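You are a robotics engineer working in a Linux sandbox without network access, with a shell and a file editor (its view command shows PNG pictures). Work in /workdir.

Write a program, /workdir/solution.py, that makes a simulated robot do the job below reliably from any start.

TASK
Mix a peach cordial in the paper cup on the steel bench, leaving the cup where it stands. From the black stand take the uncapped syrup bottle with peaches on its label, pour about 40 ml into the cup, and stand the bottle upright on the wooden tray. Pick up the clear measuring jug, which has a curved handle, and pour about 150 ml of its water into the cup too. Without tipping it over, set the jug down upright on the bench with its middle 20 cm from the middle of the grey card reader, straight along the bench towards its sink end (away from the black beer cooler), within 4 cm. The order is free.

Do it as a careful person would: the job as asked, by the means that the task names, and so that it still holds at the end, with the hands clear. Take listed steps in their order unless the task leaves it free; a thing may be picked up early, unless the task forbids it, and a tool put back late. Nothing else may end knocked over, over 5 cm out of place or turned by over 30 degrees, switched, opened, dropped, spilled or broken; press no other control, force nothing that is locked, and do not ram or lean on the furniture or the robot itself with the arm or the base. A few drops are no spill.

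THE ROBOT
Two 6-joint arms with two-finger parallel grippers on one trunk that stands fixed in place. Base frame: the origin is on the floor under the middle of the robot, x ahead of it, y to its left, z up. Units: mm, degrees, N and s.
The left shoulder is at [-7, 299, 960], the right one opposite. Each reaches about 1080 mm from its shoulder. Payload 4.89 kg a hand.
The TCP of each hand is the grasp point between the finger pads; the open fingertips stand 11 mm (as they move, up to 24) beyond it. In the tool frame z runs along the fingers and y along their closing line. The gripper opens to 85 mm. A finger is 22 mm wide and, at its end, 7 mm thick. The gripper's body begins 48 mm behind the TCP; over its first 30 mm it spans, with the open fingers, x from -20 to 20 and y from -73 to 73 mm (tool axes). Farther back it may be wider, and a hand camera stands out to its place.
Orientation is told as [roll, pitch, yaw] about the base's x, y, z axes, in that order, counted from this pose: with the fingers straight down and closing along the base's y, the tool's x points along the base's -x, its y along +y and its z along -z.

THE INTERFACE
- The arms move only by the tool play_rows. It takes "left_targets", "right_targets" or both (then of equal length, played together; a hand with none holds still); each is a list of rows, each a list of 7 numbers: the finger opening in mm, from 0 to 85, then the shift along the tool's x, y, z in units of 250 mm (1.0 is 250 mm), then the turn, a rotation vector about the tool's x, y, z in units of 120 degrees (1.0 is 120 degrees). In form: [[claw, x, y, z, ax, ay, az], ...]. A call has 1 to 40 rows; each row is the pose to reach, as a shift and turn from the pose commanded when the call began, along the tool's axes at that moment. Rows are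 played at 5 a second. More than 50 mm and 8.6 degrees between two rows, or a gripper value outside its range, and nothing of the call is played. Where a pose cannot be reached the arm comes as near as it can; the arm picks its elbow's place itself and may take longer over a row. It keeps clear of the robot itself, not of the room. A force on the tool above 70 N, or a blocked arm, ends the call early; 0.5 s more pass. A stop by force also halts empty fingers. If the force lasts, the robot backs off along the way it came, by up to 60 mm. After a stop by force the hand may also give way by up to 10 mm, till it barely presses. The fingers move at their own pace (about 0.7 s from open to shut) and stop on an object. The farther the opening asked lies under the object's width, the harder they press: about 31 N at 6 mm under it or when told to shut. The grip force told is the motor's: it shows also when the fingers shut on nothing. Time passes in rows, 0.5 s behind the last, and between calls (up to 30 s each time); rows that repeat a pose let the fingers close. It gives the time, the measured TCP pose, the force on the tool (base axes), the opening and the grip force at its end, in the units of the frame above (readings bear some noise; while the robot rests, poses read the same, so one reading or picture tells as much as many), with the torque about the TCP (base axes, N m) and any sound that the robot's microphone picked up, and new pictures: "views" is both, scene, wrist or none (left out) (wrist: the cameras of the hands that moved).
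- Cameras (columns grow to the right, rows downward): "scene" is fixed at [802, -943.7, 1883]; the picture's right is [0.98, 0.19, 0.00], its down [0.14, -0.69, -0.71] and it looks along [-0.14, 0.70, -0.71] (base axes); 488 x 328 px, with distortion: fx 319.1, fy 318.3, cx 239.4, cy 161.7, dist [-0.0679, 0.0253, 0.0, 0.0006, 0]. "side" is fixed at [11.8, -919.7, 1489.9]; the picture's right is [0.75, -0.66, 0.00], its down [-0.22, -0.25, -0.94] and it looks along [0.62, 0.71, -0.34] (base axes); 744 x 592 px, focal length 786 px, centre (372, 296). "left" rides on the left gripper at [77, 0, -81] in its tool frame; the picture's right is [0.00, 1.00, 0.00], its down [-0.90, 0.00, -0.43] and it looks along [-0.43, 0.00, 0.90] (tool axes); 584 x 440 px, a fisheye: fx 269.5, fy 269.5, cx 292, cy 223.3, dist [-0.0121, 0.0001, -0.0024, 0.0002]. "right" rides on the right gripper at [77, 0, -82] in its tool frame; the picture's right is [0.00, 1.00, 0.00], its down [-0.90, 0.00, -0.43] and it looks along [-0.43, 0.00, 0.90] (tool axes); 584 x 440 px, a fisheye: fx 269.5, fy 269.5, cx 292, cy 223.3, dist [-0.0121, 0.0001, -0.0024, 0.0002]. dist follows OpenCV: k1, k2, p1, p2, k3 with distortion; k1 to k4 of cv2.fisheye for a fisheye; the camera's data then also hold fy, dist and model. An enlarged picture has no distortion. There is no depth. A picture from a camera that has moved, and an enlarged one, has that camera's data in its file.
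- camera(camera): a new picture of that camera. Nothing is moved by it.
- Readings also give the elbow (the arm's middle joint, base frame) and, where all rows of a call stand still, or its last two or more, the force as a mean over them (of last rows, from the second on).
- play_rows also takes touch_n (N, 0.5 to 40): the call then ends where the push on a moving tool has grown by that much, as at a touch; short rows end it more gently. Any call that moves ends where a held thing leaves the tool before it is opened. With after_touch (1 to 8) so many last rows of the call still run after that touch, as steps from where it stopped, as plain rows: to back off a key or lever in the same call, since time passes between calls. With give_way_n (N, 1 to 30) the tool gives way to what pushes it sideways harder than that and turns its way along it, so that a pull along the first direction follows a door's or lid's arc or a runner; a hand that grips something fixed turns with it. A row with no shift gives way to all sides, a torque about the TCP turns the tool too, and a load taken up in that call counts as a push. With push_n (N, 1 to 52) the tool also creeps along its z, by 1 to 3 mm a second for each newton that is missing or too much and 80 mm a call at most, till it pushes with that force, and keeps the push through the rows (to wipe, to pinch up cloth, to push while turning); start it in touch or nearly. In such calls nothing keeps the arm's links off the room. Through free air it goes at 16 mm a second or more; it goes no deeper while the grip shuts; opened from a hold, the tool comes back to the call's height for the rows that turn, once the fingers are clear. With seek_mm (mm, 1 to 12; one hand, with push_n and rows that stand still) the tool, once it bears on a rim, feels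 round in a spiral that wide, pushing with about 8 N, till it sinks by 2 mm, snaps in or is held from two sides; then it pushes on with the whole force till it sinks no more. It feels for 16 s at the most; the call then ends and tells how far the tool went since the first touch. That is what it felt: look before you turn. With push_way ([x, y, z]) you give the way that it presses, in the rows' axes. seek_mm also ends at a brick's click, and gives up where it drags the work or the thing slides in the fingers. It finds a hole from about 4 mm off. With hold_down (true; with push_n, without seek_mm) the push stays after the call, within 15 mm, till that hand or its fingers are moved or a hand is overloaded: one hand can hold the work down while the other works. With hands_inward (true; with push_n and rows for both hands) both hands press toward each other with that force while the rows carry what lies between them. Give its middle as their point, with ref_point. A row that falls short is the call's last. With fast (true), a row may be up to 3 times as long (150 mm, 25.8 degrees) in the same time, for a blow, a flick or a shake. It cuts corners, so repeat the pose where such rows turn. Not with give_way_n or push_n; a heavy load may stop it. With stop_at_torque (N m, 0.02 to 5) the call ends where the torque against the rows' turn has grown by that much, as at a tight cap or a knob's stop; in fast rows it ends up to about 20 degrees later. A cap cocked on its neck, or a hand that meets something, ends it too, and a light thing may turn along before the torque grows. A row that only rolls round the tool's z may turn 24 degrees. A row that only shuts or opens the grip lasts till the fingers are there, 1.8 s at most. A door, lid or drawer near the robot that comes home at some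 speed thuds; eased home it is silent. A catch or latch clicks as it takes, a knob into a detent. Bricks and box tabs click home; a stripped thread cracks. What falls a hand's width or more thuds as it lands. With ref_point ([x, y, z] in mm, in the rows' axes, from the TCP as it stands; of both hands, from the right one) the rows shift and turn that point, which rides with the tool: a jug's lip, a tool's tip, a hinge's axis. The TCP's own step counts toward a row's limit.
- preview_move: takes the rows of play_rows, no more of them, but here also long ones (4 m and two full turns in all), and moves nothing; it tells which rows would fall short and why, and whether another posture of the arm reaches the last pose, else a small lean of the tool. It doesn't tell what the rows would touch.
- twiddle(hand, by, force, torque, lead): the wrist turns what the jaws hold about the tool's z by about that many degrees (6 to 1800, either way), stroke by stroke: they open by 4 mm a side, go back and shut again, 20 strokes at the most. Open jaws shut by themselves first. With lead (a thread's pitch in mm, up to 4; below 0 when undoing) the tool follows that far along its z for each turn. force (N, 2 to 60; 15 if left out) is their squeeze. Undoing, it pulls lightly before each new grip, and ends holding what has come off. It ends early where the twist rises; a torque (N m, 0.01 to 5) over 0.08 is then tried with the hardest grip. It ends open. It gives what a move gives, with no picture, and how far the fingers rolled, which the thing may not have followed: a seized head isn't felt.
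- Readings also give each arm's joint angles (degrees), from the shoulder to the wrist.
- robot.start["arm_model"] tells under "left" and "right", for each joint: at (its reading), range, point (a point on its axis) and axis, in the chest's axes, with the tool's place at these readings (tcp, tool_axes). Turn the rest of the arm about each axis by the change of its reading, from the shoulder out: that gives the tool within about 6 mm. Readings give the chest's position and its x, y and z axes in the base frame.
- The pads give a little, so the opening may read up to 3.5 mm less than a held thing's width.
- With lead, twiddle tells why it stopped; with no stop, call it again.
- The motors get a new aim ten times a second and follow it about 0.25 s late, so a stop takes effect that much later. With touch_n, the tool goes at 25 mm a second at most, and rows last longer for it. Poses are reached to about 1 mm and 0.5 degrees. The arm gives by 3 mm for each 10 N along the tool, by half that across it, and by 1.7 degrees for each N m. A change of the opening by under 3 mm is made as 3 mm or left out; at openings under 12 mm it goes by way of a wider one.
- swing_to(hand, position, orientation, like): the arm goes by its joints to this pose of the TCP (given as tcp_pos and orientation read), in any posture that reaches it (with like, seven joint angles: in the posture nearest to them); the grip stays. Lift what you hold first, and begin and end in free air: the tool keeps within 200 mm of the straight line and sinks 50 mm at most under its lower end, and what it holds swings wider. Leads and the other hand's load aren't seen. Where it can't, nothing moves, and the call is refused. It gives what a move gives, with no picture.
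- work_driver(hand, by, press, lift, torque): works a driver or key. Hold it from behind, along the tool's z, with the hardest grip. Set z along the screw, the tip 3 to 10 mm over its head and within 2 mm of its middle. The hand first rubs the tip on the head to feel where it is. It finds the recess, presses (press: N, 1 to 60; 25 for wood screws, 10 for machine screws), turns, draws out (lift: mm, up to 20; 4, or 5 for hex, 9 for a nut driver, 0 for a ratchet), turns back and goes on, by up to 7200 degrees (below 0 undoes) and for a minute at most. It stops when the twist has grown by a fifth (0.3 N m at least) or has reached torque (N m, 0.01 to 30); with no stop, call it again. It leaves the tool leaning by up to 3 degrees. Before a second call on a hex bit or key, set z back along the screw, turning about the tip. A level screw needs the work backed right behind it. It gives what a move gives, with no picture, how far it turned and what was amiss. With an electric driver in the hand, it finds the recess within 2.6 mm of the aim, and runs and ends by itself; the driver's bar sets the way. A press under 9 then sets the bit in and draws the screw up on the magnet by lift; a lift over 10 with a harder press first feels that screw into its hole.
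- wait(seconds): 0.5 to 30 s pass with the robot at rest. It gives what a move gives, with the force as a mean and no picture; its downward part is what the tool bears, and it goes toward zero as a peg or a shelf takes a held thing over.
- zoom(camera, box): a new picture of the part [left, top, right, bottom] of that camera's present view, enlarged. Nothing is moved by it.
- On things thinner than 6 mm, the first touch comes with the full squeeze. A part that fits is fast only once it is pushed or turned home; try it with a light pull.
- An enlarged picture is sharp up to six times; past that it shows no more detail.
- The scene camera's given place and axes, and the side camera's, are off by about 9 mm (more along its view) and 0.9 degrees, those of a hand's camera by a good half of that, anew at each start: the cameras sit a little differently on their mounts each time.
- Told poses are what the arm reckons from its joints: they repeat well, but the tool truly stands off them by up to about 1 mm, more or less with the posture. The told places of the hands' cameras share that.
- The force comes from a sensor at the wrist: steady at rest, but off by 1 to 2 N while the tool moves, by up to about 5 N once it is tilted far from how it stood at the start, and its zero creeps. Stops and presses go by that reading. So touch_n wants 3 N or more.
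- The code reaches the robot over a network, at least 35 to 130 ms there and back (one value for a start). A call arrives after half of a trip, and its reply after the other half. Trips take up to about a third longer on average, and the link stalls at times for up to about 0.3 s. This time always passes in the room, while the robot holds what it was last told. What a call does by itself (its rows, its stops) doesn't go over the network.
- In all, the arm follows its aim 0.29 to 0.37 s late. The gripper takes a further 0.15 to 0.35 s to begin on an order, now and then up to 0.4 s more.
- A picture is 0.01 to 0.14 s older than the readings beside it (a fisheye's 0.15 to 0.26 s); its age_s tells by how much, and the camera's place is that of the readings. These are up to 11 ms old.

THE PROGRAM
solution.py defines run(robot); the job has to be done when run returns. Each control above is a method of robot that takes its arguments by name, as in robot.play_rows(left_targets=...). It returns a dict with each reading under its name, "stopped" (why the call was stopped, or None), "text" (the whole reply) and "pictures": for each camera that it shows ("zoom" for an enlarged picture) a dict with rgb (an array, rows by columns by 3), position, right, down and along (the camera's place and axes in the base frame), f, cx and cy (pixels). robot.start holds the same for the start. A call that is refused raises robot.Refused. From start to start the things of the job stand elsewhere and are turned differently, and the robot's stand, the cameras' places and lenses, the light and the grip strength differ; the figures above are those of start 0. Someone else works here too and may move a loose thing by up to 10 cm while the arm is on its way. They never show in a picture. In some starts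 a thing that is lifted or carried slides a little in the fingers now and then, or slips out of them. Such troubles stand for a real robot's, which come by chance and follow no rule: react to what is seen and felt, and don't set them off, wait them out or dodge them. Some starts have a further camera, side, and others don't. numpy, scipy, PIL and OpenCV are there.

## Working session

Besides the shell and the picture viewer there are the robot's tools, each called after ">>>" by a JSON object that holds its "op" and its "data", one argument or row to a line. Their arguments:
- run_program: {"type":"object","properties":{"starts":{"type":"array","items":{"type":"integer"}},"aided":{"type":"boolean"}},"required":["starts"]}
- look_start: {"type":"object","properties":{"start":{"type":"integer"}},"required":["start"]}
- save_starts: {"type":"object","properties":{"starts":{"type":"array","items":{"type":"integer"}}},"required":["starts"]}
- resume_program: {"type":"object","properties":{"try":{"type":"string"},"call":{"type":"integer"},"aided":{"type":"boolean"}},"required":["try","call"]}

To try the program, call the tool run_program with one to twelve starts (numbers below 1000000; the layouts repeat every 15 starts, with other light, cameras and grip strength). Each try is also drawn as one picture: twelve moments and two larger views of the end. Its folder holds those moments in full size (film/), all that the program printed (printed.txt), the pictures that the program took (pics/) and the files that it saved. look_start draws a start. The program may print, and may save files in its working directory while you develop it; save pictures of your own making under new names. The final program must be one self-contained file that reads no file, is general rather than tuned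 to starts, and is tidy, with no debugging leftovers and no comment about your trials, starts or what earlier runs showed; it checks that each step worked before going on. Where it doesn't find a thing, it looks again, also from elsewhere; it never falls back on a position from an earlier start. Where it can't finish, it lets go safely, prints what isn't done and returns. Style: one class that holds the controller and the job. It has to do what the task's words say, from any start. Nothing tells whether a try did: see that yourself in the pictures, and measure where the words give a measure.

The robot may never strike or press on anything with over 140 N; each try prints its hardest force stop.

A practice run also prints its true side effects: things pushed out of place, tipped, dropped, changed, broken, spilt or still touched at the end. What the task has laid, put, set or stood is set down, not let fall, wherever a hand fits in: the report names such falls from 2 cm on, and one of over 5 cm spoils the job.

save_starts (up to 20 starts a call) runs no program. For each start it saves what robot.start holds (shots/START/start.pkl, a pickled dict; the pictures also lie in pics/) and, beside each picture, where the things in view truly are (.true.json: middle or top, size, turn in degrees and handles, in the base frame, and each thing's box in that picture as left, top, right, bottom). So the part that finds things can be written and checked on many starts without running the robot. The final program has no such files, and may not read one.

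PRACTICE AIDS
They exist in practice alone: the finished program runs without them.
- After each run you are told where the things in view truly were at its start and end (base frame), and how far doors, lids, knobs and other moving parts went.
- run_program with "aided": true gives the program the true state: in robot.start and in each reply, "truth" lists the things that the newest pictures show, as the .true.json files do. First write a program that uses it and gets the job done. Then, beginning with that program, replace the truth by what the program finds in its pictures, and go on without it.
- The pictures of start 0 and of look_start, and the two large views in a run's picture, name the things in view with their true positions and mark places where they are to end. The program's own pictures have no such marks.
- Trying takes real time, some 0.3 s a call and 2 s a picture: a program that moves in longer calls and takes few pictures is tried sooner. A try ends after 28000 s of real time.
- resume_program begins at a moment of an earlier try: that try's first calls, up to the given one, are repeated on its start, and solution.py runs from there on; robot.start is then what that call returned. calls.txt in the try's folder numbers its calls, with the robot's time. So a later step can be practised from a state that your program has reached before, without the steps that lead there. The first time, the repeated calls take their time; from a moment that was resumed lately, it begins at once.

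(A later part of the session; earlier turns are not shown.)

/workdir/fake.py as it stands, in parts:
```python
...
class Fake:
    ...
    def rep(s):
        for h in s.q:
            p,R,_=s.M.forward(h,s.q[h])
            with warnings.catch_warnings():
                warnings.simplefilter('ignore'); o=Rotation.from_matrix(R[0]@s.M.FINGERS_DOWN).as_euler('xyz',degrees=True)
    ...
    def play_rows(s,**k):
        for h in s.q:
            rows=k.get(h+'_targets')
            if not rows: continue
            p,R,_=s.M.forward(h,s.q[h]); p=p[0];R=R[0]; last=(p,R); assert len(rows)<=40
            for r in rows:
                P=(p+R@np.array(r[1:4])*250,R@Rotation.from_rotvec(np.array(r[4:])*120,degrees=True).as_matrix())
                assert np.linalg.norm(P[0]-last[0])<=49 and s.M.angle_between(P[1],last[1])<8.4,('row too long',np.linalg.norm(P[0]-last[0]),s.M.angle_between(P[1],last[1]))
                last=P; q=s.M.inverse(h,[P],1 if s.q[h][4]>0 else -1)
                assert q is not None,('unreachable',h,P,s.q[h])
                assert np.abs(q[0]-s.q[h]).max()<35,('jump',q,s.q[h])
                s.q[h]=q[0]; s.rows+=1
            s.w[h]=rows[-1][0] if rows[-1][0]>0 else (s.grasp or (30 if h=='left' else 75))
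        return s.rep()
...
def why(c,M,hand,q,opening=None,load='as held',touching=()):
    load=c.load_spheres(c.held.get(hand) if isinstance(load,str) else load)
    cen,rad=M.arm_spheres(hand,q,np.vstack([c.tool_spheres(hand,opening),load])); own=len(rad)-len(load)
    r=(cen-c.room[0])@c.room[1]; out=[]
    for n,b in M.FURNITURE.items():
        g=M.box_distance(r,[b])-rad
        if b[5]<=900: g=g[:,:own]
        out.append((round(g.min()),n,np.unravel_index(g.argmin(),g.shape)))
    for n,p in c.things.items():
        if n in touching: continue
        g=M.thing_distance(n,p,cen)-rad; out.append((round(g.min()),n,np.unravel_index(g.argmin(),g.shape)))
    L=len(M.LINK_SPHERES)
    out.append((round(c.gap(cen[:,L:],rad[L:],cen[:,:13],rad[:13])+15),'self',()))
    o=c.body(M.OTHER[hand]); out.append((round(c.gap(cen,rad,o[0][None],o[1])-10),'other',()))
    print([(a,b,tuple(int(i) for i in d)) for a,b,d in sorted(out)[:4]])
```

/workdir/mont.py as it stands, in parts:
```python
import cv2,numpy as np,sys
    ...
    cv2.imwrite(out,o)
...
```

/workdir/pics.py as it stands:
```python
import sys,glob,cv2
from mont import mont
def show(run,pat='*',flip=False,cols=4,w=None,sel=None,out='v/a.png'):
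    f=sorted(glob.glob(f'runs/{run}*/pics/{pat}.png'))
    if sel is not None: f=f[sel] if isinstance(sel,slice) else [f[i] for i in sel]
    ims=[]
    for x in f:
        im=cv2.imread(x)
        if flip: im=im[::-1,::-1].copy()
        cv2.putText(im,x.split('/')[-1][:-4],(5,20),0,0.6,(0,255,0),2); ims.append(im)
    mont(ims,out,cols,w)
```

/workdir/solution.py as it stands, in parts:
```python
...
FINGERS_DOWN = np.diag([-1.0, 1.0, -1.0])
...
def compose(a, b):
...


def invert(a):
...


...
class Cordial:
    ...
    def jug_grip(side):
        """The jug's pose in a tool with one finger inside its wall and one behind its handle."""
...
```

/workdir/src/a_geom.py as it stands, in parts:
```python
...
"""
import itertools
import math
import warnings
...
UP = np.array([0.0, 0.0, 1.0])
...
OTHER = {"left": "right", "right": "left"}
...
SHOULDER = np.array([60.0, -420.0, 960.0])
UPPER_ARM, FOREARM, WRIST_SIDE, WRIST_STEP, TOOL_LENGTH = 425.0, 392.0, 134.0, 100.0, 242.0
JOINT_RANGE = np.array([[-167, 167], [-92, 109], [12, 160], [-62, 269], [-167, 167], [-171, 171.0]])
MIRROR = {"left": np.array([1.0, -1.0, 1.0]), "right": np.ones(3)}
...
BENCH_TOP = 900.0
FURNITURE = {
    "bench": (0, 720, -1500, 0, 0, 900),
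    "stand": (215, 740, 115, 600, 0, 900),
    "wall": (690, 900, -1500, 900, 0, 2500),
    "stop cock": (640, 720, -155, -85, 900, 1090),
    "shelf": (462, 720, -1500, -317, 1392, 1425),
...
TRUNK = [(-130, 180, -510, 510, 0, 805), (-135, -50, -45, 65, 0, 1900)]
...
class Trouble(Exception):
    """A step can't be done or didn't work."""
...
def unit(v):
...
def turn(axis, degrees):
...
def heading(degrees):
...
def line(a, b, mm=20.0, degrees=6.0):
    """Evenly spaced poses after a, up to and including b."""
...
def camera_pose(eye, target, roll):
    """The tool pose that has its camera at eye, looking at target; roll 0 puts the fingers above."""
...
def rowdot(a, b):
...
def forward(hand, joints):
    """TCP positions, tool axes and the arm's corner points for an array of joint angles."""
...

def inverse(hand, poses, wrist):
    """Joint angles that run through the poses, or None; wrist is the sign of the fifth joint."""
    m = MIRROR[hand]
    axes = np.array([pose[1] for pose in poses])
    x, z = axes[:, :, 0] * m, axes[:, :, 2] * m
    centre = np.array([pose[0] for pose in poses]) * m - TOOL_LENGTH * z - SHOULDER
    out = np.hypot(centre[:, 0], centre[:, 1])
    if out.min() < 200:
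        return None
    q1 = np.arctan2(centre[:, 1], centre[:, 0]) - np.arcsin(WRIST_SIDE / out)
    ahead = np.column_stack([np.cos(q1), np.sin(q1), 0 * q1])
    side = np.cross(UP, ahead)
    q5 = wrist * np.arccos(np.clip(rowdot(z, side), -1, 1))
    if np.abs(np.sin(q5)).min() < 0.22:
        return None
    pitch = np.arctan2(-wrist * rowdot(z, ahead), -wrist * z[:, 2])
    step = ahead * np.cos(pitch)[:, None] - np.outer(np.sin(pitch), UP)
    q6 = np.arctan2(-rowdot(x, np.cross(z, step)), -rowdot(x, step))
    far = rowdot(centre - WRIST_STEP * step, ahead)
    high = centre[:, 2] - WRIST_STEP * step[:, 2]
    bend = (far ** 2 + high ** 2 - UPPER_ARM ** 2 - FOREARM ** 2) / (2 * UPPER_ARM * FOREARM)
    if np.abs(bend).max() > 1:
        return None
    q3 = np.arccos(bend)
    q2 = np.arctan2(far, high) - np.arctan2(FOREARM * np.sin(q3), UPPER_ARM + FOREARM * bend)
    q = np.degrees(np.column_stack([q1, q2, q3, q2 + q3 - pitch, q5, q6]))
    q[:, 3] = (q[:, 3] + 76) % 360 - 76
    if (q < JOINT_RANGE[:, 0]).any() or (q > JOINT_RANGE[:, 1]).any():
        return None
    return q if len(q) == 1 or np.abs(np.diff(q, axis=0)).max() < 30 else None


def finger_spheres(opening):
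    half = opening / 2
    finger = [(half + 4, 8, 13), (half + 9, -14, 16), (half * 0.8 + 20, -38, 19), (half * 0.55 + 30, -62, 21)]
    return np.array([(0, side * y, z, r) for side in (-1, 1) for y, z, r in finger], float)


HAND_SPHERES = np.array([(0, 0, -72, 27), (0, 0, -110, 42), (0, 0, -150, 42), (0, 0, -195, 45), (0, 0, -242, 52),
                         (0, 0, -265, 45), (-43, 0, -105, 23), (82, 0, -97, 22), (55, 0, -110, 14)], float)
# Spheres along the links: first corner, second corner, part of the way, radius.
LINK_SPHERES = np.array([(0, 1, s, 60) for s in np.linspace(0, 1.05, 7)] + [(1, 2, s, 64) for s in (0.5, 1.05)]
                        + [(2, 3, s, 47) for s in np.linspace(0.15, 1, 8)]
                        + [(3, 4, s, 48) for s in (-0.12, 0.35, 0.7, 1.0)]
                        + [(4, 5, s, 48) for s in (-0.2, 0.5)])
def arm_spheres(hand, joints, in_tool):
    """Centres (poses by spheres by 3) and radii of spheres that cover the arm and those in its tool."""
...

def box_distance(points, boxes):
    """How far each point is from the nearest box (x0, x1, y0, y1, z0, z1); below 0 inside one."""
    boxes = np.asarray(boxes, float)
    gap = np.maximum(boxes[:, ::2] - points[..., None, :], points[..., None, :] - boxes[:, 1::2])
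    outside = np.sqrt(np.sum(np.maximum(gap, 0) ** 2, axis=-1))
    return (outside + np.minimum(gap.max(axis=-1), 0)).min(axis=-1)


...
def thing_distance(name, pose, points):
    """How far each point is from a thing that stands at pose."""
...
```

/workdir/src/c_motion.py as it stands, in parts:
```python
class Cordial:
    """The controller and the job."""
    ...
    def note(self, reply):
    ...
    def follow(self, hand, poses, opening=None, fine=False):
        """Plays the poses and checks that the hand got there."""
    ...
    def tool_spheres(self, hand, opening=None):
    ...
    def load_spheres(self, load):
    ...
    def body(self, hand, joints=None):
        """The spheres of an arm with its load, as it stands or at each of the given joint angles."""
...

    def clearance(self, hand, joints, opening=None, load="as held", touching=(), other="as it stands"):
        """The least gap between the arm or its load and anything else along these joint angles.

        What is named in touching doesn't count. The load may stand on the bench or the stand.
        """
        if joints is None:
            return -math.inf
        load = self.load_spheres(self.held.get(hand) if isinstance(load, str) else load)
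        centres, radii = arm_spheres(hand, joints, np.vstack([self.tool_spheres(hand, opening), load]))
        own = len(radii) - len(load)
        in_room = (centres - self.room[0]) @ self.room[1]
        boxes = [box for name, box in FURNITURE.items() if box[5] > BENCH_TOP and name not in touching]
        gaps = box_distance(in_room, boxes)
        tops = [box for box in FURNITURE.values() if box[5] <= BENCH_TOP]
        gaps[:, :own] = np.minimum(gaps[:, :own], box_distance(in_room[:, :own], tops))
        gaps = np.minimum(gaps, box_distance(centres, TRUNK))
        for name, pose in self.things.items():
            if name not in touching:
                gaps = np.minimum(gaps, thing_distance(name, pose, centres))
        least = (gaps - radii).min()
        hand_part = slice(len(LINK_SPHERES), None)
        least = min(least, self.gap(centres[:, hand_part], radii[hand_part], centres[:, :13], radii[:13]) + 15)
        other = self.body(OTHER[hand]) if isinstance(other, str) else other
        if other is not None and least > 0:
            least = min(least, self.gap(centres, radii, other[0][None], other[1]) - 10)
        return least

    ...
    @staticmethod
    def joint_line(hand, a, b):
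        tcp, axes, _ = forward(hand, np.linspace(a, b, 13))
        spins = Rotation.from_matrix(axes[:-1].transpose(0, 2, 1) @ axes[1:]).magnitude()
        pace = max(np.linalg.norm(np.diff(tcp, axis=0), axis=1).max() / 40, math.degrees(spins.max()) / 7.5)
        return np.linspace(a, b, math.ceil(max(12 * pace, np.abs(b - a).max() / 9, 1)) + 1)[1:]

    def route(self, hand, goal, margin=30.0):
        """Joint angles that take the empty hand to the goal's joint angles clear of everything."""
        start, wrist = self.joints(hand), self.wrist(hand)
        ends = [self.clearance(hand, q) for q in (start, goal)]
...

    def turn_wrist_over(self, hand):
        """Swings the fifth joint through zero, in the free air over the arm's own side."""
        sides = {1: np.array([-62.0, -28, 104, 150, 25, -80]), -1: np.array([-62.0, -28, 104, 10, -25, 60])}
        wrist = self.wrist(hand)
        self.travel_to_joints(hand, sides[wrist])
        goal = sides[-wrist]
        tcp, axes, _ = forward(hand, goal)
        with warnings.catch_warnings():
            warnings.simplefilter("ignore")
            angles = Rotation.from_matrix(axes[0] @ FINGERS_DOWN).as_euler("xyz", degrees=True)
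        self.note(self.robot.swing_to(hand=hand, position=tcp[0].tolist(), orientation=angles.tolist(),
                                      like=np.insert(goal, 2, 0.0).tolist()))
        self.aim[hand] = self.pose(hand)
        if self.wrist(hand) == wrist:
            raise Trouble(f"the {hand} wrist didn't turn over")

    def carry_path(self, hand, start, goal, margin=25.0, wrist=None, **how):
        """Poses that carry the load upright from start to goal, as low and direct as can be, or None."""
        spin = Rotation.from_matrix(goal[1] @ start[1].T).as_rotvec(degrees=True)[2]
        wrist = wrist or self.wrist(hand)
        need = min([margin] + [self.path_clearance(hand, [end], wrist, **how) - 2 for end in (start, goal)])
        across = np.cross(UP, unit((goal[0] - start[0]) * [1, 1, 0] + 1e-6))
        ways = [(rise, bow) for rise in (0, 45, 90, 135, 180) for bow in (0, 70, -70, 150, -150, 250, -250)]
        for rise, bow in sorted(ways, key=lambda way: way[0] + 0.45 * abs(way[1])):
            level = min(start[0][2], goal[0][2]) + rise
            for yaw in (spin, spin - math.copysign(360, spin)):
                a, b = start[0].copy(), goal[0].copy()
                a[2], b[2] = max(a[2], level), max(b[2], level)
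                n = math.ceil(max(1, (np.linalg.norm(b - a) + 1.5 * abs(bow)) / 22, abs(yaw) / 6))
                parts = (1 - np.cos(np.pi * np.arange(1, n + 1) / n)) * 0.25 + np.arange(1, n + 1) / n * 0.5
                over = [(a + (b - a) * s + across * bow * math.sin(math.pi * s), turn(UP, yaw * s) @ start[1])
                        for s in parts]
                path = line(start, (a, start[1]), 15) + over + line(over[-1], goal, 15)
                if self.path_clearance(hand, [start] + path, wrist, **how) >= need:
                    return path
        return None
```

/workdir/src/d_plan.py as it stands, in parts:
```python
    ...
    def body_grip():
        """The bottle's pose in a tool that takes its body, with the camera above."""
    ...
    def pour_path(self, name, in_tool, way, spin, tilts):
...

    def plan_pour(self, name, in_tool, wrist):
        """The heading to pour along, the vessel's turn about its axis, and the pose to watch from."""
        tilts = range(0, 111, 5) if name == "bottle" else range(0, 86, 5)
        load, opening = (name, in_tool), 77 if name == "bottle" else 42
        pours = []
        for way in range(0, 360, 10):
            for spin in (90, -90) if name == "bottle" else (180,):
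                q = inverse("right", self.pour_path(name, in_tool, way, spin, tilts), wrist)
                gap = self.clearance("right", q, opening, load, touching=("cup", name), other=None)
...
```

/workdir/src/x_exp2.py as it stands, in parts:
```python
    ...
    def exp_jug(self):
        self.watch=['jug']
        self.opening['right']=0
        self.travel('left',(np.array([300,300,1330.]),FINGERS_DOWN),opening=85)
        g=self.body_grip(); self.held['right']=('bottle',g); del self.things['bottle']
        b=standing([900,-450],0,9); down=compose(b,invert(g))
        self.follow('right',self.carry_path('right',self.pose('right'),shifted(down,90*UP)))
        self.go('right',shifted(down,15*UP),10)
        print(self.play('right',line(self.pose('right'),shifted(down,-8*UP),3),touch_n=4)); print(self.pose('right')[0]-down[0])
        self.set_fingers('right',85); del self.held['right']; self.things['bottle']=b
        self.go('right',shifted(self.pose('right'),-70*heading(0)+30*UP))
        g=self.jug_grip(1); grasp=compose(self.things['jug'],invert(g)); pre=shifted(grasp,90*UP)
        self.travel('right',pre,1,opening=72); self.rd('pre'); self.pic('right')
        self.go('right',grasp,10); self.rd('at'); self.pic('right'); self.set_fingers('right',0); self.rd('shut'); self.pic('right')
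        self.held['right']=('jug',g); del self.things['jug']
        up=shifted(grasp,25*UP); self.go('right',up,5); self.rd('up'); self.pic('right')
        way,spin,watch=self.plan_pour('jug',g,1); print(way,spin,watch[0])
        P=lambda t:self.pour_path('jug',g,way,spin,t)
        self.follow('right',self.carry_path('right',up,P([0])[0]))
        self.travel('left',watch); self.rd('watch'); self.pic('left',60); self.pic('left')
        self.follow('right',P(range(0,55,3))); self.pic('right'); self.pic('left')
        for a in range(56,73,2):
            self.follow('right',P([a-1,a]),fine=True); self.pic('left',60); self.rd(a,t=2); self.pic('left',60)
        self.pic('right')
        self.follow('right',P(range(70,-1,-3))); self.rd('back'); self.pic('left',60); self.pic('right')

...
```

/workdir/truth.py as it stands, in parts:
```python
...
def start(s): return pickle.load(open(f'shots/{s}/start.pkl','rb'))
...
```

```bash
cd /workdir; python - <<'E'
s=open('src/a_geom.py').read()
old=s[s.index('def inverse(hand'):s.index('def finger_spheres')]
new='''def inverse(hand, poses, wrist):
    """Joint angles for each pose, NaN where it is out of reach; wrist is the fifth joint's sign."""
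    m = MIRROR[hand]
    axes = np.array([pose[1] for pose in poses])
    x, z = axes[:, :, 0] * m, axes[:, :, 2] * m
    centre = np.array([pose[0] for pose in poses]) * m - TOOL_LENGTH * z - SHOULDER
    out = np.hypot(centre[:, 0], centre[:, 1])
    q1 = np.arctan2(centre[:, 1], centre[:, 0]) - np.arcsin(WRIST_SIDE / np.maximum(out, 200))
    ahead = np.column_stack([np.cos(q1), np.sin(q1), 0 * q1])
    side = np.cross(UP, ahead)
    q5 = wrist * np.arccos(np.clip(rowdot(z, side), -1, 1))
    pitch = np.arctan2(-wrist * rowdot(z, ahead), -wrist * z[:, 2])
    step = ahead * np.cos(pitch)[:, None] - np.outer(np.sin(pitch), UP)
    q6 = np.arctan2(-rowdot(x, np.cross(z, step)), -rowdot(x, step))
    far = rowdot(centre - WRIST_STEP * step, ahead)
    high = centre[:, 2] - WRIST_STEP * step[:, 2]
    bend = np.clip((far ** 2 + high ** 2 - UPPER_ARM ** 2 - FOREARM ** 2) / (2 * UPPER_ARM * FOREARM), -1, 1)
    q3 = np.arccos(bend)
    q2 = np.arctan2(far, high) - np.arctan2(FOREARM * np.sin(q3), UPPER_ARM + FOREARM * bend)
    q = np.degrees(np.column_stack([q1, q2, q3, q2 + q3 - pitch, q5, q6]))
    q[:, 3] = (q[:, 3] + 76) % 360 - 76
    within = ((q >= JOINT_RANGE[:, 0]) & (q <= JOINT_RANGE[:, 1])).all(axis=1)
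    q[~within | (out < 200)] = np.nan
    return q


def inverse_path(hand, poses, wrist):
    """Like inverse, but also NaN where a joint would have to jump between two poses."""
    q = inverse(hand, poses, wrist)
    q[1:][np.abs(np.diff(q, axis=0)).max(axis=1) > 25] = np.nan
    return q


def cheapest_chain(costs, goals, leg, tries=1500):
    """The joined legs of the cheapest way from node 0 to a goal; leg(a, b) is None where it is barred."""
    left = costs[:, goals].min(axis=1)
    reached = {0: []}
    queue = [(costs[0, node] + left[node], costs[0, node], 0, node) for node in range(1, len(costs))]
    heapq.heapify(queue)
    while queue and tries:
        _, spent, last, node = heapq.heappop(queue)
        if node in reached:
            continue
        tries -= 1
        path = leg(last, node)
        if path is None:
            continue
        reached[node] = reached[last] + list(path)
        if node in goals:
            return reached[node]
        for other in set(range(len(costs))) - set(reached):
            heapq.heappush(queue, (spent + costs[node, other] + left[other], spent + costs[node, other], node, other))
    return None


'''
s=s.replace(old,new).replace('import itertools\n','import heapq\nimport itertools\n')
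open('src/a_geom.py','w').write(s)

s=open('src/c_motion.py').read()
old=s[s.index('    def clearance(self'):s.index('    def turn_wrist_over')]
new='''    def clearances(self, hand, joints, opening=None, load="as held", touching=(), other="as it stands"):
        """For each row of joint angles, the least gap between the arm or its load and anything else.

        What is named in touching doesn't count. The load may stand on the bench or the stand.
        """
        joints = np.atleast_2d(joints)
        result = np.full(len(joints), -math.inf)
        within = ~np.isnan(joints[:, 0])
        if not within.any():
            return result
        load = self.load_spheres(self.held.get(hand) if isinstance(load, str) else load)
        centres, radii = arm_spheres(hand, joints[within], np.vstack([self.tool_spheres(hand, opening), load]))
        own = len(radii) - len(load)
        in_room = (centres - self.room[0]) @ self.room[1]
        boxes = [box for name, box in FURNITURE.items() if box[5] > BENCH_TOP and name not in touching]
        gaps = box_distance(in_room, boxes)
        tops = [box for box in FURNITURE.values() if box[5] <= BENCH_TOP]
        gaps[:, :own] = np.minimum(gaps[:, :own], box_distance(in_room[:, :own], tops))
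        gaps = np.minimum(gaps, box_distance(centres, TRUNK))
        for name, pose in self.things.items():
            if name not in touching:
                gaps = np.minimum(gaps, thing_distance(name, pose, centres))
        links = len(LINK_SPHERES)
        least = np.minimum((gaps - radii).min(axis=1),
                           gaps_between(centres[:, links:], radii[links:], centres[:, :13], radii[:13]) + 15)
        other = self.body(OTHER[hand]) if isinstance(other, str) else other
        if other is not None:
            least = np.minimum(least, gaps_between(centres, radii, other[0][None], other[1]) - 10)
        result[within] = least
        return result

    def path_clearance(self, hand, poses, wrist=None, **how):
        joints = inverse_path(hand, poses, wrist or self.wrist(hand))
        return -math.inf if np.isnan(joints).any() else self.clearances(hand, joints, **how).min()

    def route(self, hand, goal, margin):
        """Joint angles that take the empty hand to the goal's joint angles clear of everything, or None."""
        ends, wrist = np.array([self.joints(hand), goal]), self.wrist(hand)
        at_ends = self.clearances(hand, ends)

        def leg(a, b):
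            path = joint_line(hand, nodes[a], nodes[b])
            need = (at_ends - 3 + np.abs(path[:, None] - ends).max(axis=2)).min(axis=1)
            return path if (self.clearances(hand, path) >= np.minimum(need, margin)).all() else None

        backed_off = [(tcp + up * UP - back * axes[:, 2], axes) for tcp, axes in zip(*forward(hand, ends)[:2])
                      for up, back in ((90, 0), (60, 70), (0, 90), (180, 50), (260, 0))]
        others = ends[0] + (ends[1] - ends[0]) * self.random.uniform(0, 1, (150, 6))
        others = np.clip(others + self.random.normal(0, 22, others.shape), *JOINT_RANGE.T)
        others[:, 4] = wrist * np.clip(wrist * others[:, 4], 20, 160)
        vias = np.vstack([inverse(hand, backed_off, wrist), others])
        nodes = np.vstack([ends, vias[self.clearances(hand, vias) >= margin]])
        costs = np.linalg.norm((nodes[:, None] - nodes) * [1.5, 1.5, 1.2, 1, 0.8, 0.5], axis=2) + 10
        return cheapest_chain(costs, [1], leg)

    def travel(self, hand, pose, wrist=1, opening=None):
        """Takes the empty hand to the pose, with its wrist bent the given way."""
        goal = inverse(hand, [pose], wrist)[0]
        if np.isnan(goal).any():
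            raise Trouble(f"the {hand} hand can't reach a pose")
        if wrist != self.wrist(hand):
            self.turn_wrist_over(hand)
        self.travel_to_joints(hand, goal, opening)

    def travel_to_joints(self, hand, goal, opening=None):
        for margin in (35.0, 25.0, 15.0):
            path = self.route(hand, goal, margin)
            if path:
                return self.follow(hand, list(zip(*forward(hand, path)[:2])), opening)
        raise Trouble(f"no free way for the {hand} arm")

'''
s=s.replace(old,new)
old=s[s.index('    def carry_path'):]
new='''    def carry_path(self, hand, start, goal, wrist=None, margin=25.0, **how):
        """Poses that carry the load upright from start to goal, as low and direct as can be, or None."""
        wrist = wrist or self.wrist(hand)
        spin = Rotation.from_matrix(goal[1] @ start[1].T).as_rotvec(degrees=True)[2]
        ends = np.array([[*start[0], 0], [*goal[0], spin], [*goal[0], spin - math.copysign(360, spin)]])
        at_ends = self.clearances(hand, inverse(hand, [start, goal, goal], wrist), **how)
        if at_ends.min() < 0:
            return None

        def poses(states):
            turns = Rotation.from_rotvec(np.outer(states[:, 3], UP), degrees=True).as_matrix()
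            return list(zip(states[:, :3], turns @ start[1]))

        def leg(a, b):
            change = nodes[b] - nodes[a]
            states = np.linspace(nodes[a], nodes[b], math.ceil(max(np.linalg.norm(change[:3]) / 20,
                                                                   abs(change[3]) / 5, 1)) + 1)
            joints = inverse_path(hand, poses(states), wrist)
            if np.isnan(joints).any():
                return None
            need = (at_ends - 3 + 0.3 * np.linalg.norm(states[:, None] - ends, axis=2)).min(axis=1)
            free = (self.clearances(hand, joints, **how) >= np.minimum(need, margin)).all()
            return poses(states[1:]) if free else None

        low = min(start[0][2], goal[0][2])
        lifted = [end + [0, 0, rise, 0] for end in ends for rise in (30, 60, 90, 120, 160)]
        parts = self.random.uniform(0, 1, (260, 1))
        others = ends[0] + (ends[1 + (np.arange(260) % 3 == 0)] - ends[0]) * parts
        others += self.random.normal(0, [90, 90, 0, 20], others.shape)
        others[:, 2] = low + self.random.choice([0, 0, 30, 60, 90, 120, 160], len(others))
        vias = np.vstack([lifted, others])
        nodes = np.vstack([ends, vias[self.clearances(hand, inverse(hand, poses(vias), wrist), **how) >= margin]])
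        height = (nodes[:, None, 2] + nodes[:, 2]) / 2 - low
        costs = np.linalg.norm((nodes[:, None] - nodes) * [1, 1, 1, 1.5], axis=2) * (1 + height / 150) + 15
        path = cheapest_chain(costs, [1, 2], leg, 700)
        return path and path[:-1] + line(path[-2] if len(path) > 1 else start, goal)
'''
s=s.replace(old,new)
open('src/c_motion.py','w').write(s)

s=open('src/a_geom.py').read()
s=s.replace('''def box_distance(''','''def gaps_between(a, a_radii, b, b_radii):
    """For each pose, the least gap between two sets of spheres."""
    squares = rowdot(a, a)[:, :, None] + rowdot(b, b)[:, None] - 2 * a @ b.transpose(0, 2, 1)
    return (np.sqrt(np.maximum(squares, 0)) - a_radii[:, None] - b_radii).min(axis=(1, 2))


def box_distance(''')
s=s.replace('''def cheapest_chain(''','''def joint_line(hand, a, b):
    """Joint angles after a, up to and including b, close enough together to be rows."""
    tcp, axes, _ = forward(hand, np.linspace(a, b, 13))
    spins = Rotation.from_matrix(axes[:-1].transpose(0, 2, 1) @ axes[1:]).magnitude()
    pace = max(np.linalg.norm(np.diff(tcp, axis=0), axis=1).max() / 40, math.degrees(spins.max()) / 7.5)
    return np.linspace(a, b, math.ceil(max(12 * pace, np.abs(b - a).max() / 9, 1)) + 1)[1:]


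def cheapest_chain(''')
open('src/a_geom.py','w').write(s)

s=open('src/d_plan.py').read()
old=s[s.index('    def plan_pour'):]
new='''    def plan_pours(self, name, in_tool, wrist):
        """Ways to pour, the best first: the heading, the vessel's turn about its axis, the pose to watch from."""
        tilts = range(0, 111, 5) if name == "bottle" else range(0, 86, 5)
        load, opening = (name, in_tool), 77 if name == "bottle" else 42
        pours = []
        for way, spin in itertools.product(range(0, 360, 10), (90, -90) if name == "bottle" else (180,)):
            q = inverse_path("right", self.pour_path(name, in_tool, way, spin, tilts), wrist)
            if not np.isnan(q).any():
                gap = min(self.clearances("right", q, opening, load, ("cup", name), None).min(),
                          self.clearances("right", q, opening, load, (name,), None).min() + 15)
                if gap > 20:
                    pours.append((min(gap, 35) + 0.1 * min(q[:, 2].min(), 40), way, spin, q))
        cup = self.things["cup"][0]
        slant, target = (25, cup + 30 * UP) if name == "bottle" else (36, cup + 60 * UP)
        eyes = [target + far * (turn(heading(side + 90), slant) @ UP)
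                for side in range(0, 360, 20) for far in (340, 420) for _ in range(8)]
        views = [camera_pose(eye, target, 45 * i) for i, eye in enumerate(eyes)]
        joints = inverse("left", views, 1)
        gaps = self.clearances("left", joints, 85, None, (name,), None)
        free = np.flatnonzero(gaps > 20)
        if not len(free):
            return []
        eyes = np.array(eyes)[free]
        watching = arm_spheres("left", joints[free], finger_spheres(85))
        far_wall = target - 28 * unit((eyes - target) * [1, 1, 0])
        sights = far_wall[:, None] + (eyes - far_wall)[:, None] * np.linspace(0.1, 1, 20)[:, None]
        plans = []
        for merit, way, spin, q in pours:
            centres, radii = arm_spheres("right", q, np.vstack([finger_spheres(opening), self.load_spheres(load)]))
            apart = np.min([gaps_between(*watching, part[None], radii) for part in centres[::2]], axis=0) - 10
            seen = np.min([gaps_between(sights, np.zeros(20), part[None], radii) for part in centres[-6:]], axis=0)
            totals = merit + np.minimum(np.minimum(gaps[free], apart), 45) + 0.7 * np.minimum(seen, 25)
            totals = np.where((apart > 12) & (seen > 6), totals - 0.03 * np.linalg.norm(eyes - target, axis=1), -1)
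            if totals.max() > 0:
                plans.append((totals.max(), way, spin, views[free[totals.argmax()]]))
        return [plan[1:] for plan in sorted(plans, key=lambda plan: -plan[0])]
'''
s=s.replace(old,new)
open('src/d_plan.py','w').write(s)
s=open('src/x_exp2.py').read()
s=s.replace("self.plan_pour('jug',g,1)","self.plan_pours('jug',g,1)[0]")
open('src/x_exp2.py','w').write(s)
s=open('fake.py').read()
s=s.replace("assert q is not None,","assert not np.isnan(q).any(),").replace("c.gap(cen[:,L:],rad[L:],cen[:,:13],rad[:13])+15","M.gaps_between(cen[:,L:],rad[L:],cen[:,:13],rad[:13]).min()+15").replace("c.gap(cen,rad,o[0][None],o[1])-10","M.gaps_between(cen,rad,o[0][None],o[1]).min()-10")
open('fake.py','w').write(s)
E
(cd src; cat a_geom.py c_motion.py d_plan.py x_exp2.py > ../solution.py)
cat > t1.py <<'E'
import numpy as np, solution as M, fake, time
from solution import *
np.set_printoptions(precision=1,suppress=True,linewidth=200)
r=fake.Fake(0,M); r.start['truth']=M.TT
c=M.Cordial(r)
g=c.body_grip()
way,spin,watch=c.plan_pours('bottle',g,-1)[0]; print(way,spin,watch[0])
r.q['left']=inverse('left',[watch],1)[0]
P=c.pour_path('bottle',g,310,90,[0])[0]
r.q['right']=inverse('right',[P],-1)[0]; r.w['right']=75; c.note(r.rep()); c.aim={h:c.pose(h) for h in OTHER}
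c.rd=lambda *a,**k:print(a,round(time.time()-t0,1),r.rows)
r.grasp=42
t0=time.time(); c.exp_jug()
E
python t1.py
```

```text
310 90 [ 682.2   21.2 1228.4]
None
[ 0.  0. -8.]
('pre',) 2.6 130
('at',) 2.6 139
('shut',) 2.6 143
('up',) 2.6 148Traceback (most recent call last):
  File "/workdir/t1.py", line 13, in <module>
    t0=time.time(); c.exp_jug()
                    ~~~~~~~~~^^
  File "/workdir/solution.py", line 654, in exp_jug
    way,spin,watch=self.plan_pours('jug',g,1)[0]; print(way,spin,watch[0])
                   ~~~~~~~~~~~~~~~~~~~~~~~~~~^^^
IndexError: list index out of range
```

```bash
cd /workdir; cat > t1.py <<'E'
import numpy as np, solution as M, fake, time
from solution import *
np.set_printoptions(precision=1,suppress=True,linewidth=200)
r=fake.Fake(0,M); r.start['truth']=M.TT
c=M.Cordial(r); del c.things['bottle']
r.q['left']=inverse('left',[(np.array([300,300,1330.]),FINGERS_DOWN)],1)[0]; c.note(r.rep())
for side in(1,-1):
  for w in(1,-1):
    g=c.jug_grip(side); print('side',side,'wrist',w, inverse('right',[compose(c.things['jug'],invert(g))],w))
    for way in range(0,360,20):
        q=inverse_path('right',c.pour_path('jug',g,way,180,range(0,86,5)),w)
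        n=np.isnan(q[:,0]); 
        if n.all(): continue
        print(way,''.join('x' if a else '.' for a in n),q[0].round(),q[14].round(),end=' ')
        fake.why(c,M,'right',q[~n],42,('jug',g),('jug',))
E
python t1.py
```

```text
side 1 wrist 1 [[  7.4  19.9  83.  100.6  89.9  93.4]]
0 .......xxxxxxxxxxx [ 40.  26.  68.  96.  91. -50.] [nan nan nan nan nan nan] [(18, 'cup', (0, 58)), (118, 'reader', (0, 42)), (149, 'bench', (0, 36)), (151, 'other', ())]
20 .......xxxxxxxxxxx [ 35.  20.  77. 100.  91. -75.] [nan nan nan nan nan nan] [(17, 'cup', (0, 58)), (76, 'reader', (2, 42)), (149, 'bench', (0, 36)), (167, 'self', ())]
40 .......xxxxxxxxxxx [  28.   18.   80.  100.   90. -102.] [nan nan nan nan nan nan] [(17, 'cup', (0, 58)), (36, 'reader', (6, 42)), (149, 'bench', (0, 36)), (168, 'self', ())]
60 .......xxxxxxxxxxx [  22.   20.   77.   99.   89. -128.] [nan nan nan nan nan nan] [(11, 'reader', (2, 41)), (17, 'cup', (0, 58)), (149, 'bench', (0, 36)), (163, 'self', ())]
80 .......xxxxxxxxxxx [  18.   26.   68.   95.   88. -152.] [nan nan nan nan nan nan] [(0, 'reader', (1, 40)), (18, 'cup', (0, 58)), (149, 'bench', (0, 36)), (168, 'shelf', (6, 17))]
100 xx.....xxxxxxxxxxx [nan nan nan nan nan nan] [nan nan nan nan nan nan] [(5, 'reader', (0, 47)), (22, 'cup', (4, 59)), (135, 'shelf', (0, 27)), (167, 'bench', (0, 32))]
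120 ...xxxxxxxxxxxxxxx [ 17.  52.  25.  76.  88. 167.] [nan nan nan nan nan nan] [(11, 'reader', (2, 47)), (18, 'cup', (0, 58)), (68, 'shelf', (0, 28)), (127, 'glasses', (0, 28))]
140 xxxxxxx..........x [nan nan nan nan nan nan] [ 40.  51.  40. 113. 156. 156.] [(14, 'cup', (2, 59)), (37, 'reader', (0, 46)), (140, 'other bottles', (9, 30)), (143, 'bottle cap', (0, 42))]
160 xxxxxxxx.......... [nan nan nan nan nan nan] [ 39.  48.  51. 150. 143. 122.] [(14, 'cup', (1, 59)), (83, 'reader', (0, 46)), (112, 'bottle cap', (1, 42)), (143, 'other bottles', (4, 30))]
180 xxxxxxxx.......... [nan nan nan nan nan nan] [ 37.  45.  59. 166. 124. 106.] [(14, 'cup', (1, 59)), (105, 'bottle cap', (0, 40)), (120, 'other bottles', (0, 30)), (120, 'reader', (9, 17))]
200 xxxxxxxx.......... [nan nan nan nan nan nan] [ 33.  41.  65. 173. 102.  95.] [(14, 'cup', (1, 59)), (108, 'bottle cap', (0, 47)), (109, 'other bottles', (0, 30)), (114, 'reader', (9, 17))]
220 xxxxxxxx.......... [nan nan nan nan nan nan] [ 29.  40.  67. 175.  80.  86.] [(14, 'cup', (1, 59)), (69, 'other bottles', (3, 41)), (113, 'reader', (9, 17)), (125, 'bottle cap', (1, 46))]
240 xxxxxxxx.......... [nan nan nan nan nan nan] [ 26.  40.  66. 170.  58.  75.] [(14, 'cup', (1, 59)), (29, 'other bottles', (0, 61)), (78, 'beer glass', (4, 42)), (96, 'reader', (9, 21))]
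260 xxxxxxxx.......... [nan nan nan nan nan nan] [ 23.  42.  62. 157.  39.  60.] [(14, 'cup', (1, 59)), (37, 'beer glass', (0, 61)), (59, 'other bottles', (3, 47)), (96, 'reader', (9, 21))]
280 xxxxxxxx.......... [nan nan nan nan nan nan] [ 21.  43.  56. 124.  25.  28.] [(14, 'cup', (1, 59)), (34, 'beer glass', (0, 61)), (102, 'other bottles', (4, 46)), (109, 'cooler', (0, 61))]
300 xxxxxxxx.........x [nan nan nan nan nan nan] [ 21.  52.  27.  59.  24. -22.] [(14, 'cup', (1, 59)), (69, 'beer glass', (3, 47)), (111, 'shelf', (8, 17)), (122, 'bracket', (8, 17))]
320 .....xxxxxxxxxxxxx [45. 52. 24. 77. 92. -5.] [nan nan nan nan nan nan] [(17, 'cup', (0, 58)), (105, 'other', ()), (121, 'beer glass', (4, 46)), (149, 'keg', (0, 36))]
340 ......xxxxxxxxxxxx [ 44.  37.  52.  90.  92. -26.] [nan nan nan nan nan nan] [(18, 'cup', (0, 58)), (113, 'other', ()), (149, 'bench', (0, 36)), (154, 'keg', (0, 36))]
side 1 wrist -1 [[  7.4  52.5  30.8 261.1 -89.9 -86.6]]
40 .xxxxxxxxxxxxxxxxx [ 28.  53.  22. 257. -90.  78.] [nan nan nan nan nan nan] [(18, 'cup', (0, 58)), (40, 'reader', (0, 41)), (80, 'self', ()), (149, 'bench', (0, 36))]
180 xxxxxxxxxxxxxxxxx. [nan nan nan nan nan nan] [nan nan nan nan nan nan] [(22, 'cup', (0, 60)), (142, 'self', ()), (161, 'bottle cap', (0, 44)), (167, 'other bottles', (0, 58))]
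200 xxxxxxxxxxxxxxx... [nan nan nan nan nan nan] [nan nan nan nan nan nan] [(21, 'cup', (0, 60)), (115, 'other bottles', (0, 42)), (115, 'self', ()), (149, 'bottle cap', (0, 45))]
220 xxxxxxxxxxxxxxx... [nan nan nan nan nan nan] [nan nan nan nan nan nan] [(21, 'cup', (0, 60)), (74, 'other bottles', (0, 42)), (113, 'self', ()), (127, 'beer glass', (0, 42))]
240 xxxxxxxxxxxxxxx... [nan nan nan nan nan nan] [nan nan nan nan nan nan] [(21, 'cup', (0, 60)), (63, 'other bottles', (0, 40)), (81, 'beer glass', (0, 42)), (99, 'self', ())]
260 xxxxxxxxxxxxxxxxx. [nan nan nan nan nan nan] [nan nan nan nan nan nan] [(22, 'cup', (0, 60)), (77, 'other bottles', (0, 46)), (82, 'beer glass', (0, 43)), (119, 'self', ())]
side -1 wrist 1 [[  7.4  19.9  83.  100.6  89.9 -86.6]]
0 .......xxxxxxxxxxx [ 40.  26.  68.  96.  91. 130.] [nan nan nan nan nan nan] [(18, 'cup', (0, 58)), (118, 'reader', (0, 42)), (149, 'bench', (0, 32)), (151, 'other', ())]
20 .......xxxxxxxxxxx [ 35.  20.  77. 100.  91. 105.] [nan nan nan nan nan nan] [(17, 'cup', (0, 58)), (76, 'reader', (2, 42)), (149, 'bench', (0, 32)), (186, 'self', ())]
40 .......xxxxxxxxxxx [ 28.  18.  80. 100.  90.  78.] [nan nan nan nan nan nan] [(17, 'cup', (0, 58)), (36, 'reader', (6, 42)), (149, 'bench', (0, 32)), (168, 'self', ())]
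60 .......xxxxxxxxxxx [22. 20. 77. 99. 89. 52.] [nan nan nan nan nan nan] [(11, 'reader', (2, 41)), (17, 'cup', (0, 58)), (149, 'bench', (0, 32)), (163, 'self', ())]
80 .......xxxxxxxxxxx [18. 26. 68. 95. 88. 28.] [nan nan nan nan nan nan] [(0, 'reader', (1, 40)), (18, 'cup', (0, 58)), (149, 'bench', (0, 32)), (168, 'shelf', (6, 17))]
100 .......xxxxxxxxxxx [16. 36. 52. 89. 88.  6.] [nan nan nan nan nan nan] [(0, 'reader', (1, 40)), (17, 'cup', (0, 58)), (123, 'shelf', (0, 28)), (149, 'bench', (0, 32))]
120 ..........xxxxxxxx [ 17.  52.  25.  76.  88. -13.] [nan nan nan nan nan nan] [(11, 'reader', (2, 47)), (14, 'cup', (9, 59)), (68, 'shelf', (0, 28)), (127, 'glasses', (0, 28))]
140 xxxxxxx..........x [nan nan nan nan nan nan] [ 40.  51.  40. 113. 156. -24.] [(14, 'cup', (2, 59)), (37, 'reader', (0, 46)), (143, 'bottle cap', (0, 42)), (159, 'self', ())]
160 xxxxxxxx.......... [nan nan nan nan nan nan] [ 39.  48.  51. 150. 143. -58.] [(14, 'cup', (1, 59)), (83, 'reader', (0, 46)), (112, 'bottle cap', (1, 42)), (150, 'bench', (9, 21))]
180 xxxxxxxx.......... [nan nan nan nan nan nan] [ 37.  45.  59. 166. 124. -74.] [(14, 'cup', (1, 59)), (105, 'bottle cap', (0, 40)), (120, 'reader', (9, 17)), (148, 'bench', (9, 21))]
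200 xxxxxxxx.......... [nan nan nan nan nan nan] [ 33.  41.  65. 173. 102. -85.] [(14, 'cup', (1, 59)), (108, 'bottle cap', (0, 47)), (114, 'other bottles', (4, 42)), (114, 'reader', (9, 17))]
220 xxxxxxxx.......... [nan nan nan nan nan nan] [ 29.  40.  67. 175.  80. -94.] [(14, 'cup', (1, 59)), (69, 'other bottles', (3, 41)), (113, 'reader', (9, 17)), (125, 'bottle cap', (1, 46))]
240 xxxxxxxx.......... [nan nan nan nan nan nan] [  26.   40.   66.  170.   58. -105.] [(14, 'cup', (1, 59)), (29, 'other bottles', (0, 61)), (78, 'beer glass', (4, 42)), (96, 'reader', (9, 21))]
260 xxxxxxxx.......... [nan nan nan nan nan nan] [  23.   42.   62.  157.   39. -120.] [(14, 'cup', (1, 59)), (37, 'beer glass', (0, 61)), (59, 'other bottles', (3, 47)), (96, 'reader', (9, 21))]
280 xxxxxxxx.......... [nan nan nan nan nan nan] [  21.   43.   56.  124.   25. -152.] [(14, 'cup', (1, 59)), (34, 'beer glass', (0, 61)), (102, 'other bottles', (4, 46)), (109, 'cooler', (0, 61))]
300 xxxxxxxxxxxx.....x [nan nan nan nan nan nan] [ 21.  52.  27.  59.  24. 158.] [(19, 'cup', (0, 60)), (70, 'beer glass', (0, 47)), (111, 'shelf', (4, 17)), (122, 'bracket', (4, 17))]
320 xxx..xxxxxxxxxxxxx [nan nan nan nan nan nan] [nan nan nan nan nan nan] [(24, 'cup', (1, 59)), (121, 'beer glass', (1, 46)), (140, 'cooler', (0, 30)), (162, 'other', ())]
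340 ......xxxxxxxxxxxx [ 44.  37.  52.  90.  92. 154.] [nan nan nan nan nan nan] [(18, 'cup', (0, 58)), (113, 'other', ()), (149, 'bench', (0, 32)), (154, 'keg', (0, 32))]
side -1 wrist -1 [[  7.4  52.5  30.8 261.1 -89.9  93.4]]
40 .xxxxxxxxxxxxxxxxx [  28.   53.   22.  257.  -90. -102.] [nan nan nan nan nan nan] [(18, 'cup', (0, 58)), (40, 'reader', (0, 41)), (80, 'self', ()), (149, 'bench', (0, 32))]
180 xxxxxxxxxxxxxxxxx. [nan nan nan nan nan nan] [nan nan nan nan nan nan] [(22, 'cup', (0, 60)), (142, 'self', ()), (161, 'bottle cap', (0, 44)), (167, 'other bottles', (0, 58))]
200 xxxxxxxxxxxxxxx... [nan nan nan nan nan nan] [nan nan nan nan nan nan] [(21, 'cup', (0, 60)), (115, 'other bottles', (0, 42)), (115, 'self', ()), (149, 'bottle cap', (0, 45))]
220 xxxxxxxxxxxxxxx... [nan nan nan nan nan nan] [nan nan nan nan nan nan] [(21, 'cup', (0, 60)), (74, 'other bottles', (0, 42)), (113, 'self', ()), (127, 'beer glass', (0, 42))]
240 xxxxxxxxxxxxxxx... [nan nan nan nan nan nan] [nan nan nan nan nan nan] [(21, 'cup', (0, 60)), (63, 'other bottles', (0, 40)), (81, 'beer glass', (0, 42)), (99, 'self', ())]
260 xxxxxxxxxxxxxxxxx. [nan nan nan nan nan nan] [nan nan nan nan nan nan] [(22, 'cup', (0, 60)), (77, 'other bottles', (0, 46)), (82, 'beer glass', (0, 43)), (119, 'self', ())]
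```

```bash
cd /workdir; for r in runs/00[2-7]*; do echo $r $(ls $r/pics/*.png | wc -l); done; ls v; python - <<'E'
from pics import show
show('003','*',cols=8,w=240)
E
```

```text
runs/002_start0 9
runs/003_start0 24
runs/004_start0 16
runs/005_start0 17
runs/006_start0 37
runs/007_start0 5
a.png
b.png
```

View /workdir/v/a.png

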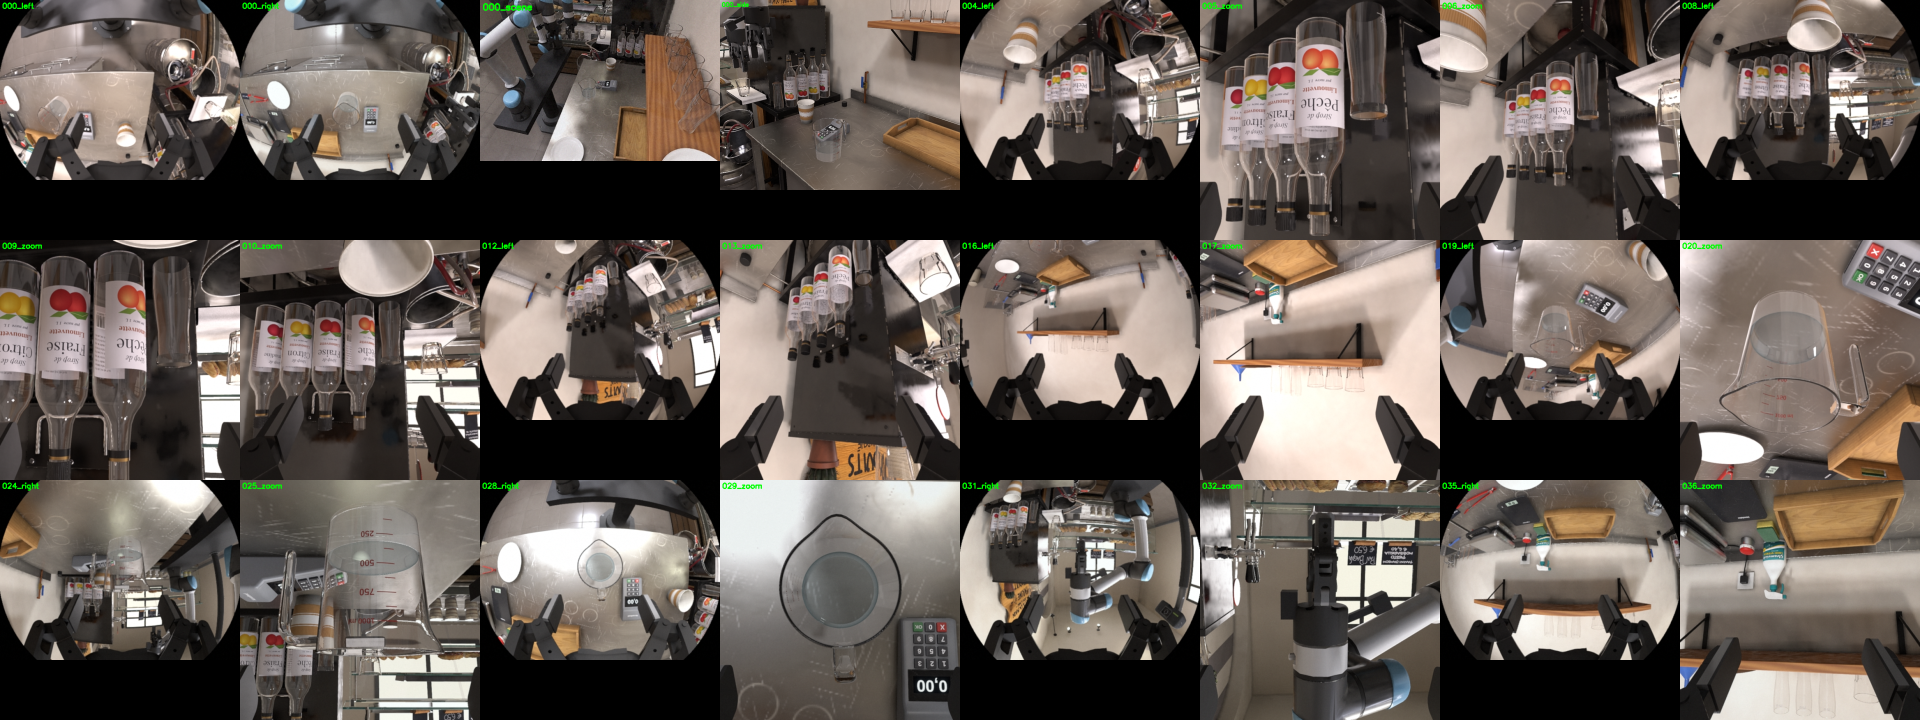

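```bash
cd /workdir; python - <<'E'
from pics import show
show('003','02[059]_zoom',flip=True,cols=3,w=640)
E
grep -n "at\b\|shut\|up" runs/004_start0/printed.txt | cut -c1-250 | head -12
```

```text
3:at 13.3 [0.24, 0.47, -0.5] [-0.05, 0.04, 0.01] 50.0 0.1 [666.7, -207.4, 1011.7] [-0.2, 0.1, 4.2] [([590.0, -212.0, 972.0], 0)]
4:shut 18.1 [1.11, 0.0, 1.08] [0.13, 0.13, 0.02] 21.9 30.9 [666.6, -206.7, 1012.8] [-0.2, 0.1, 3.9] [([590.0, -212.0, 973.0], 0)]
```

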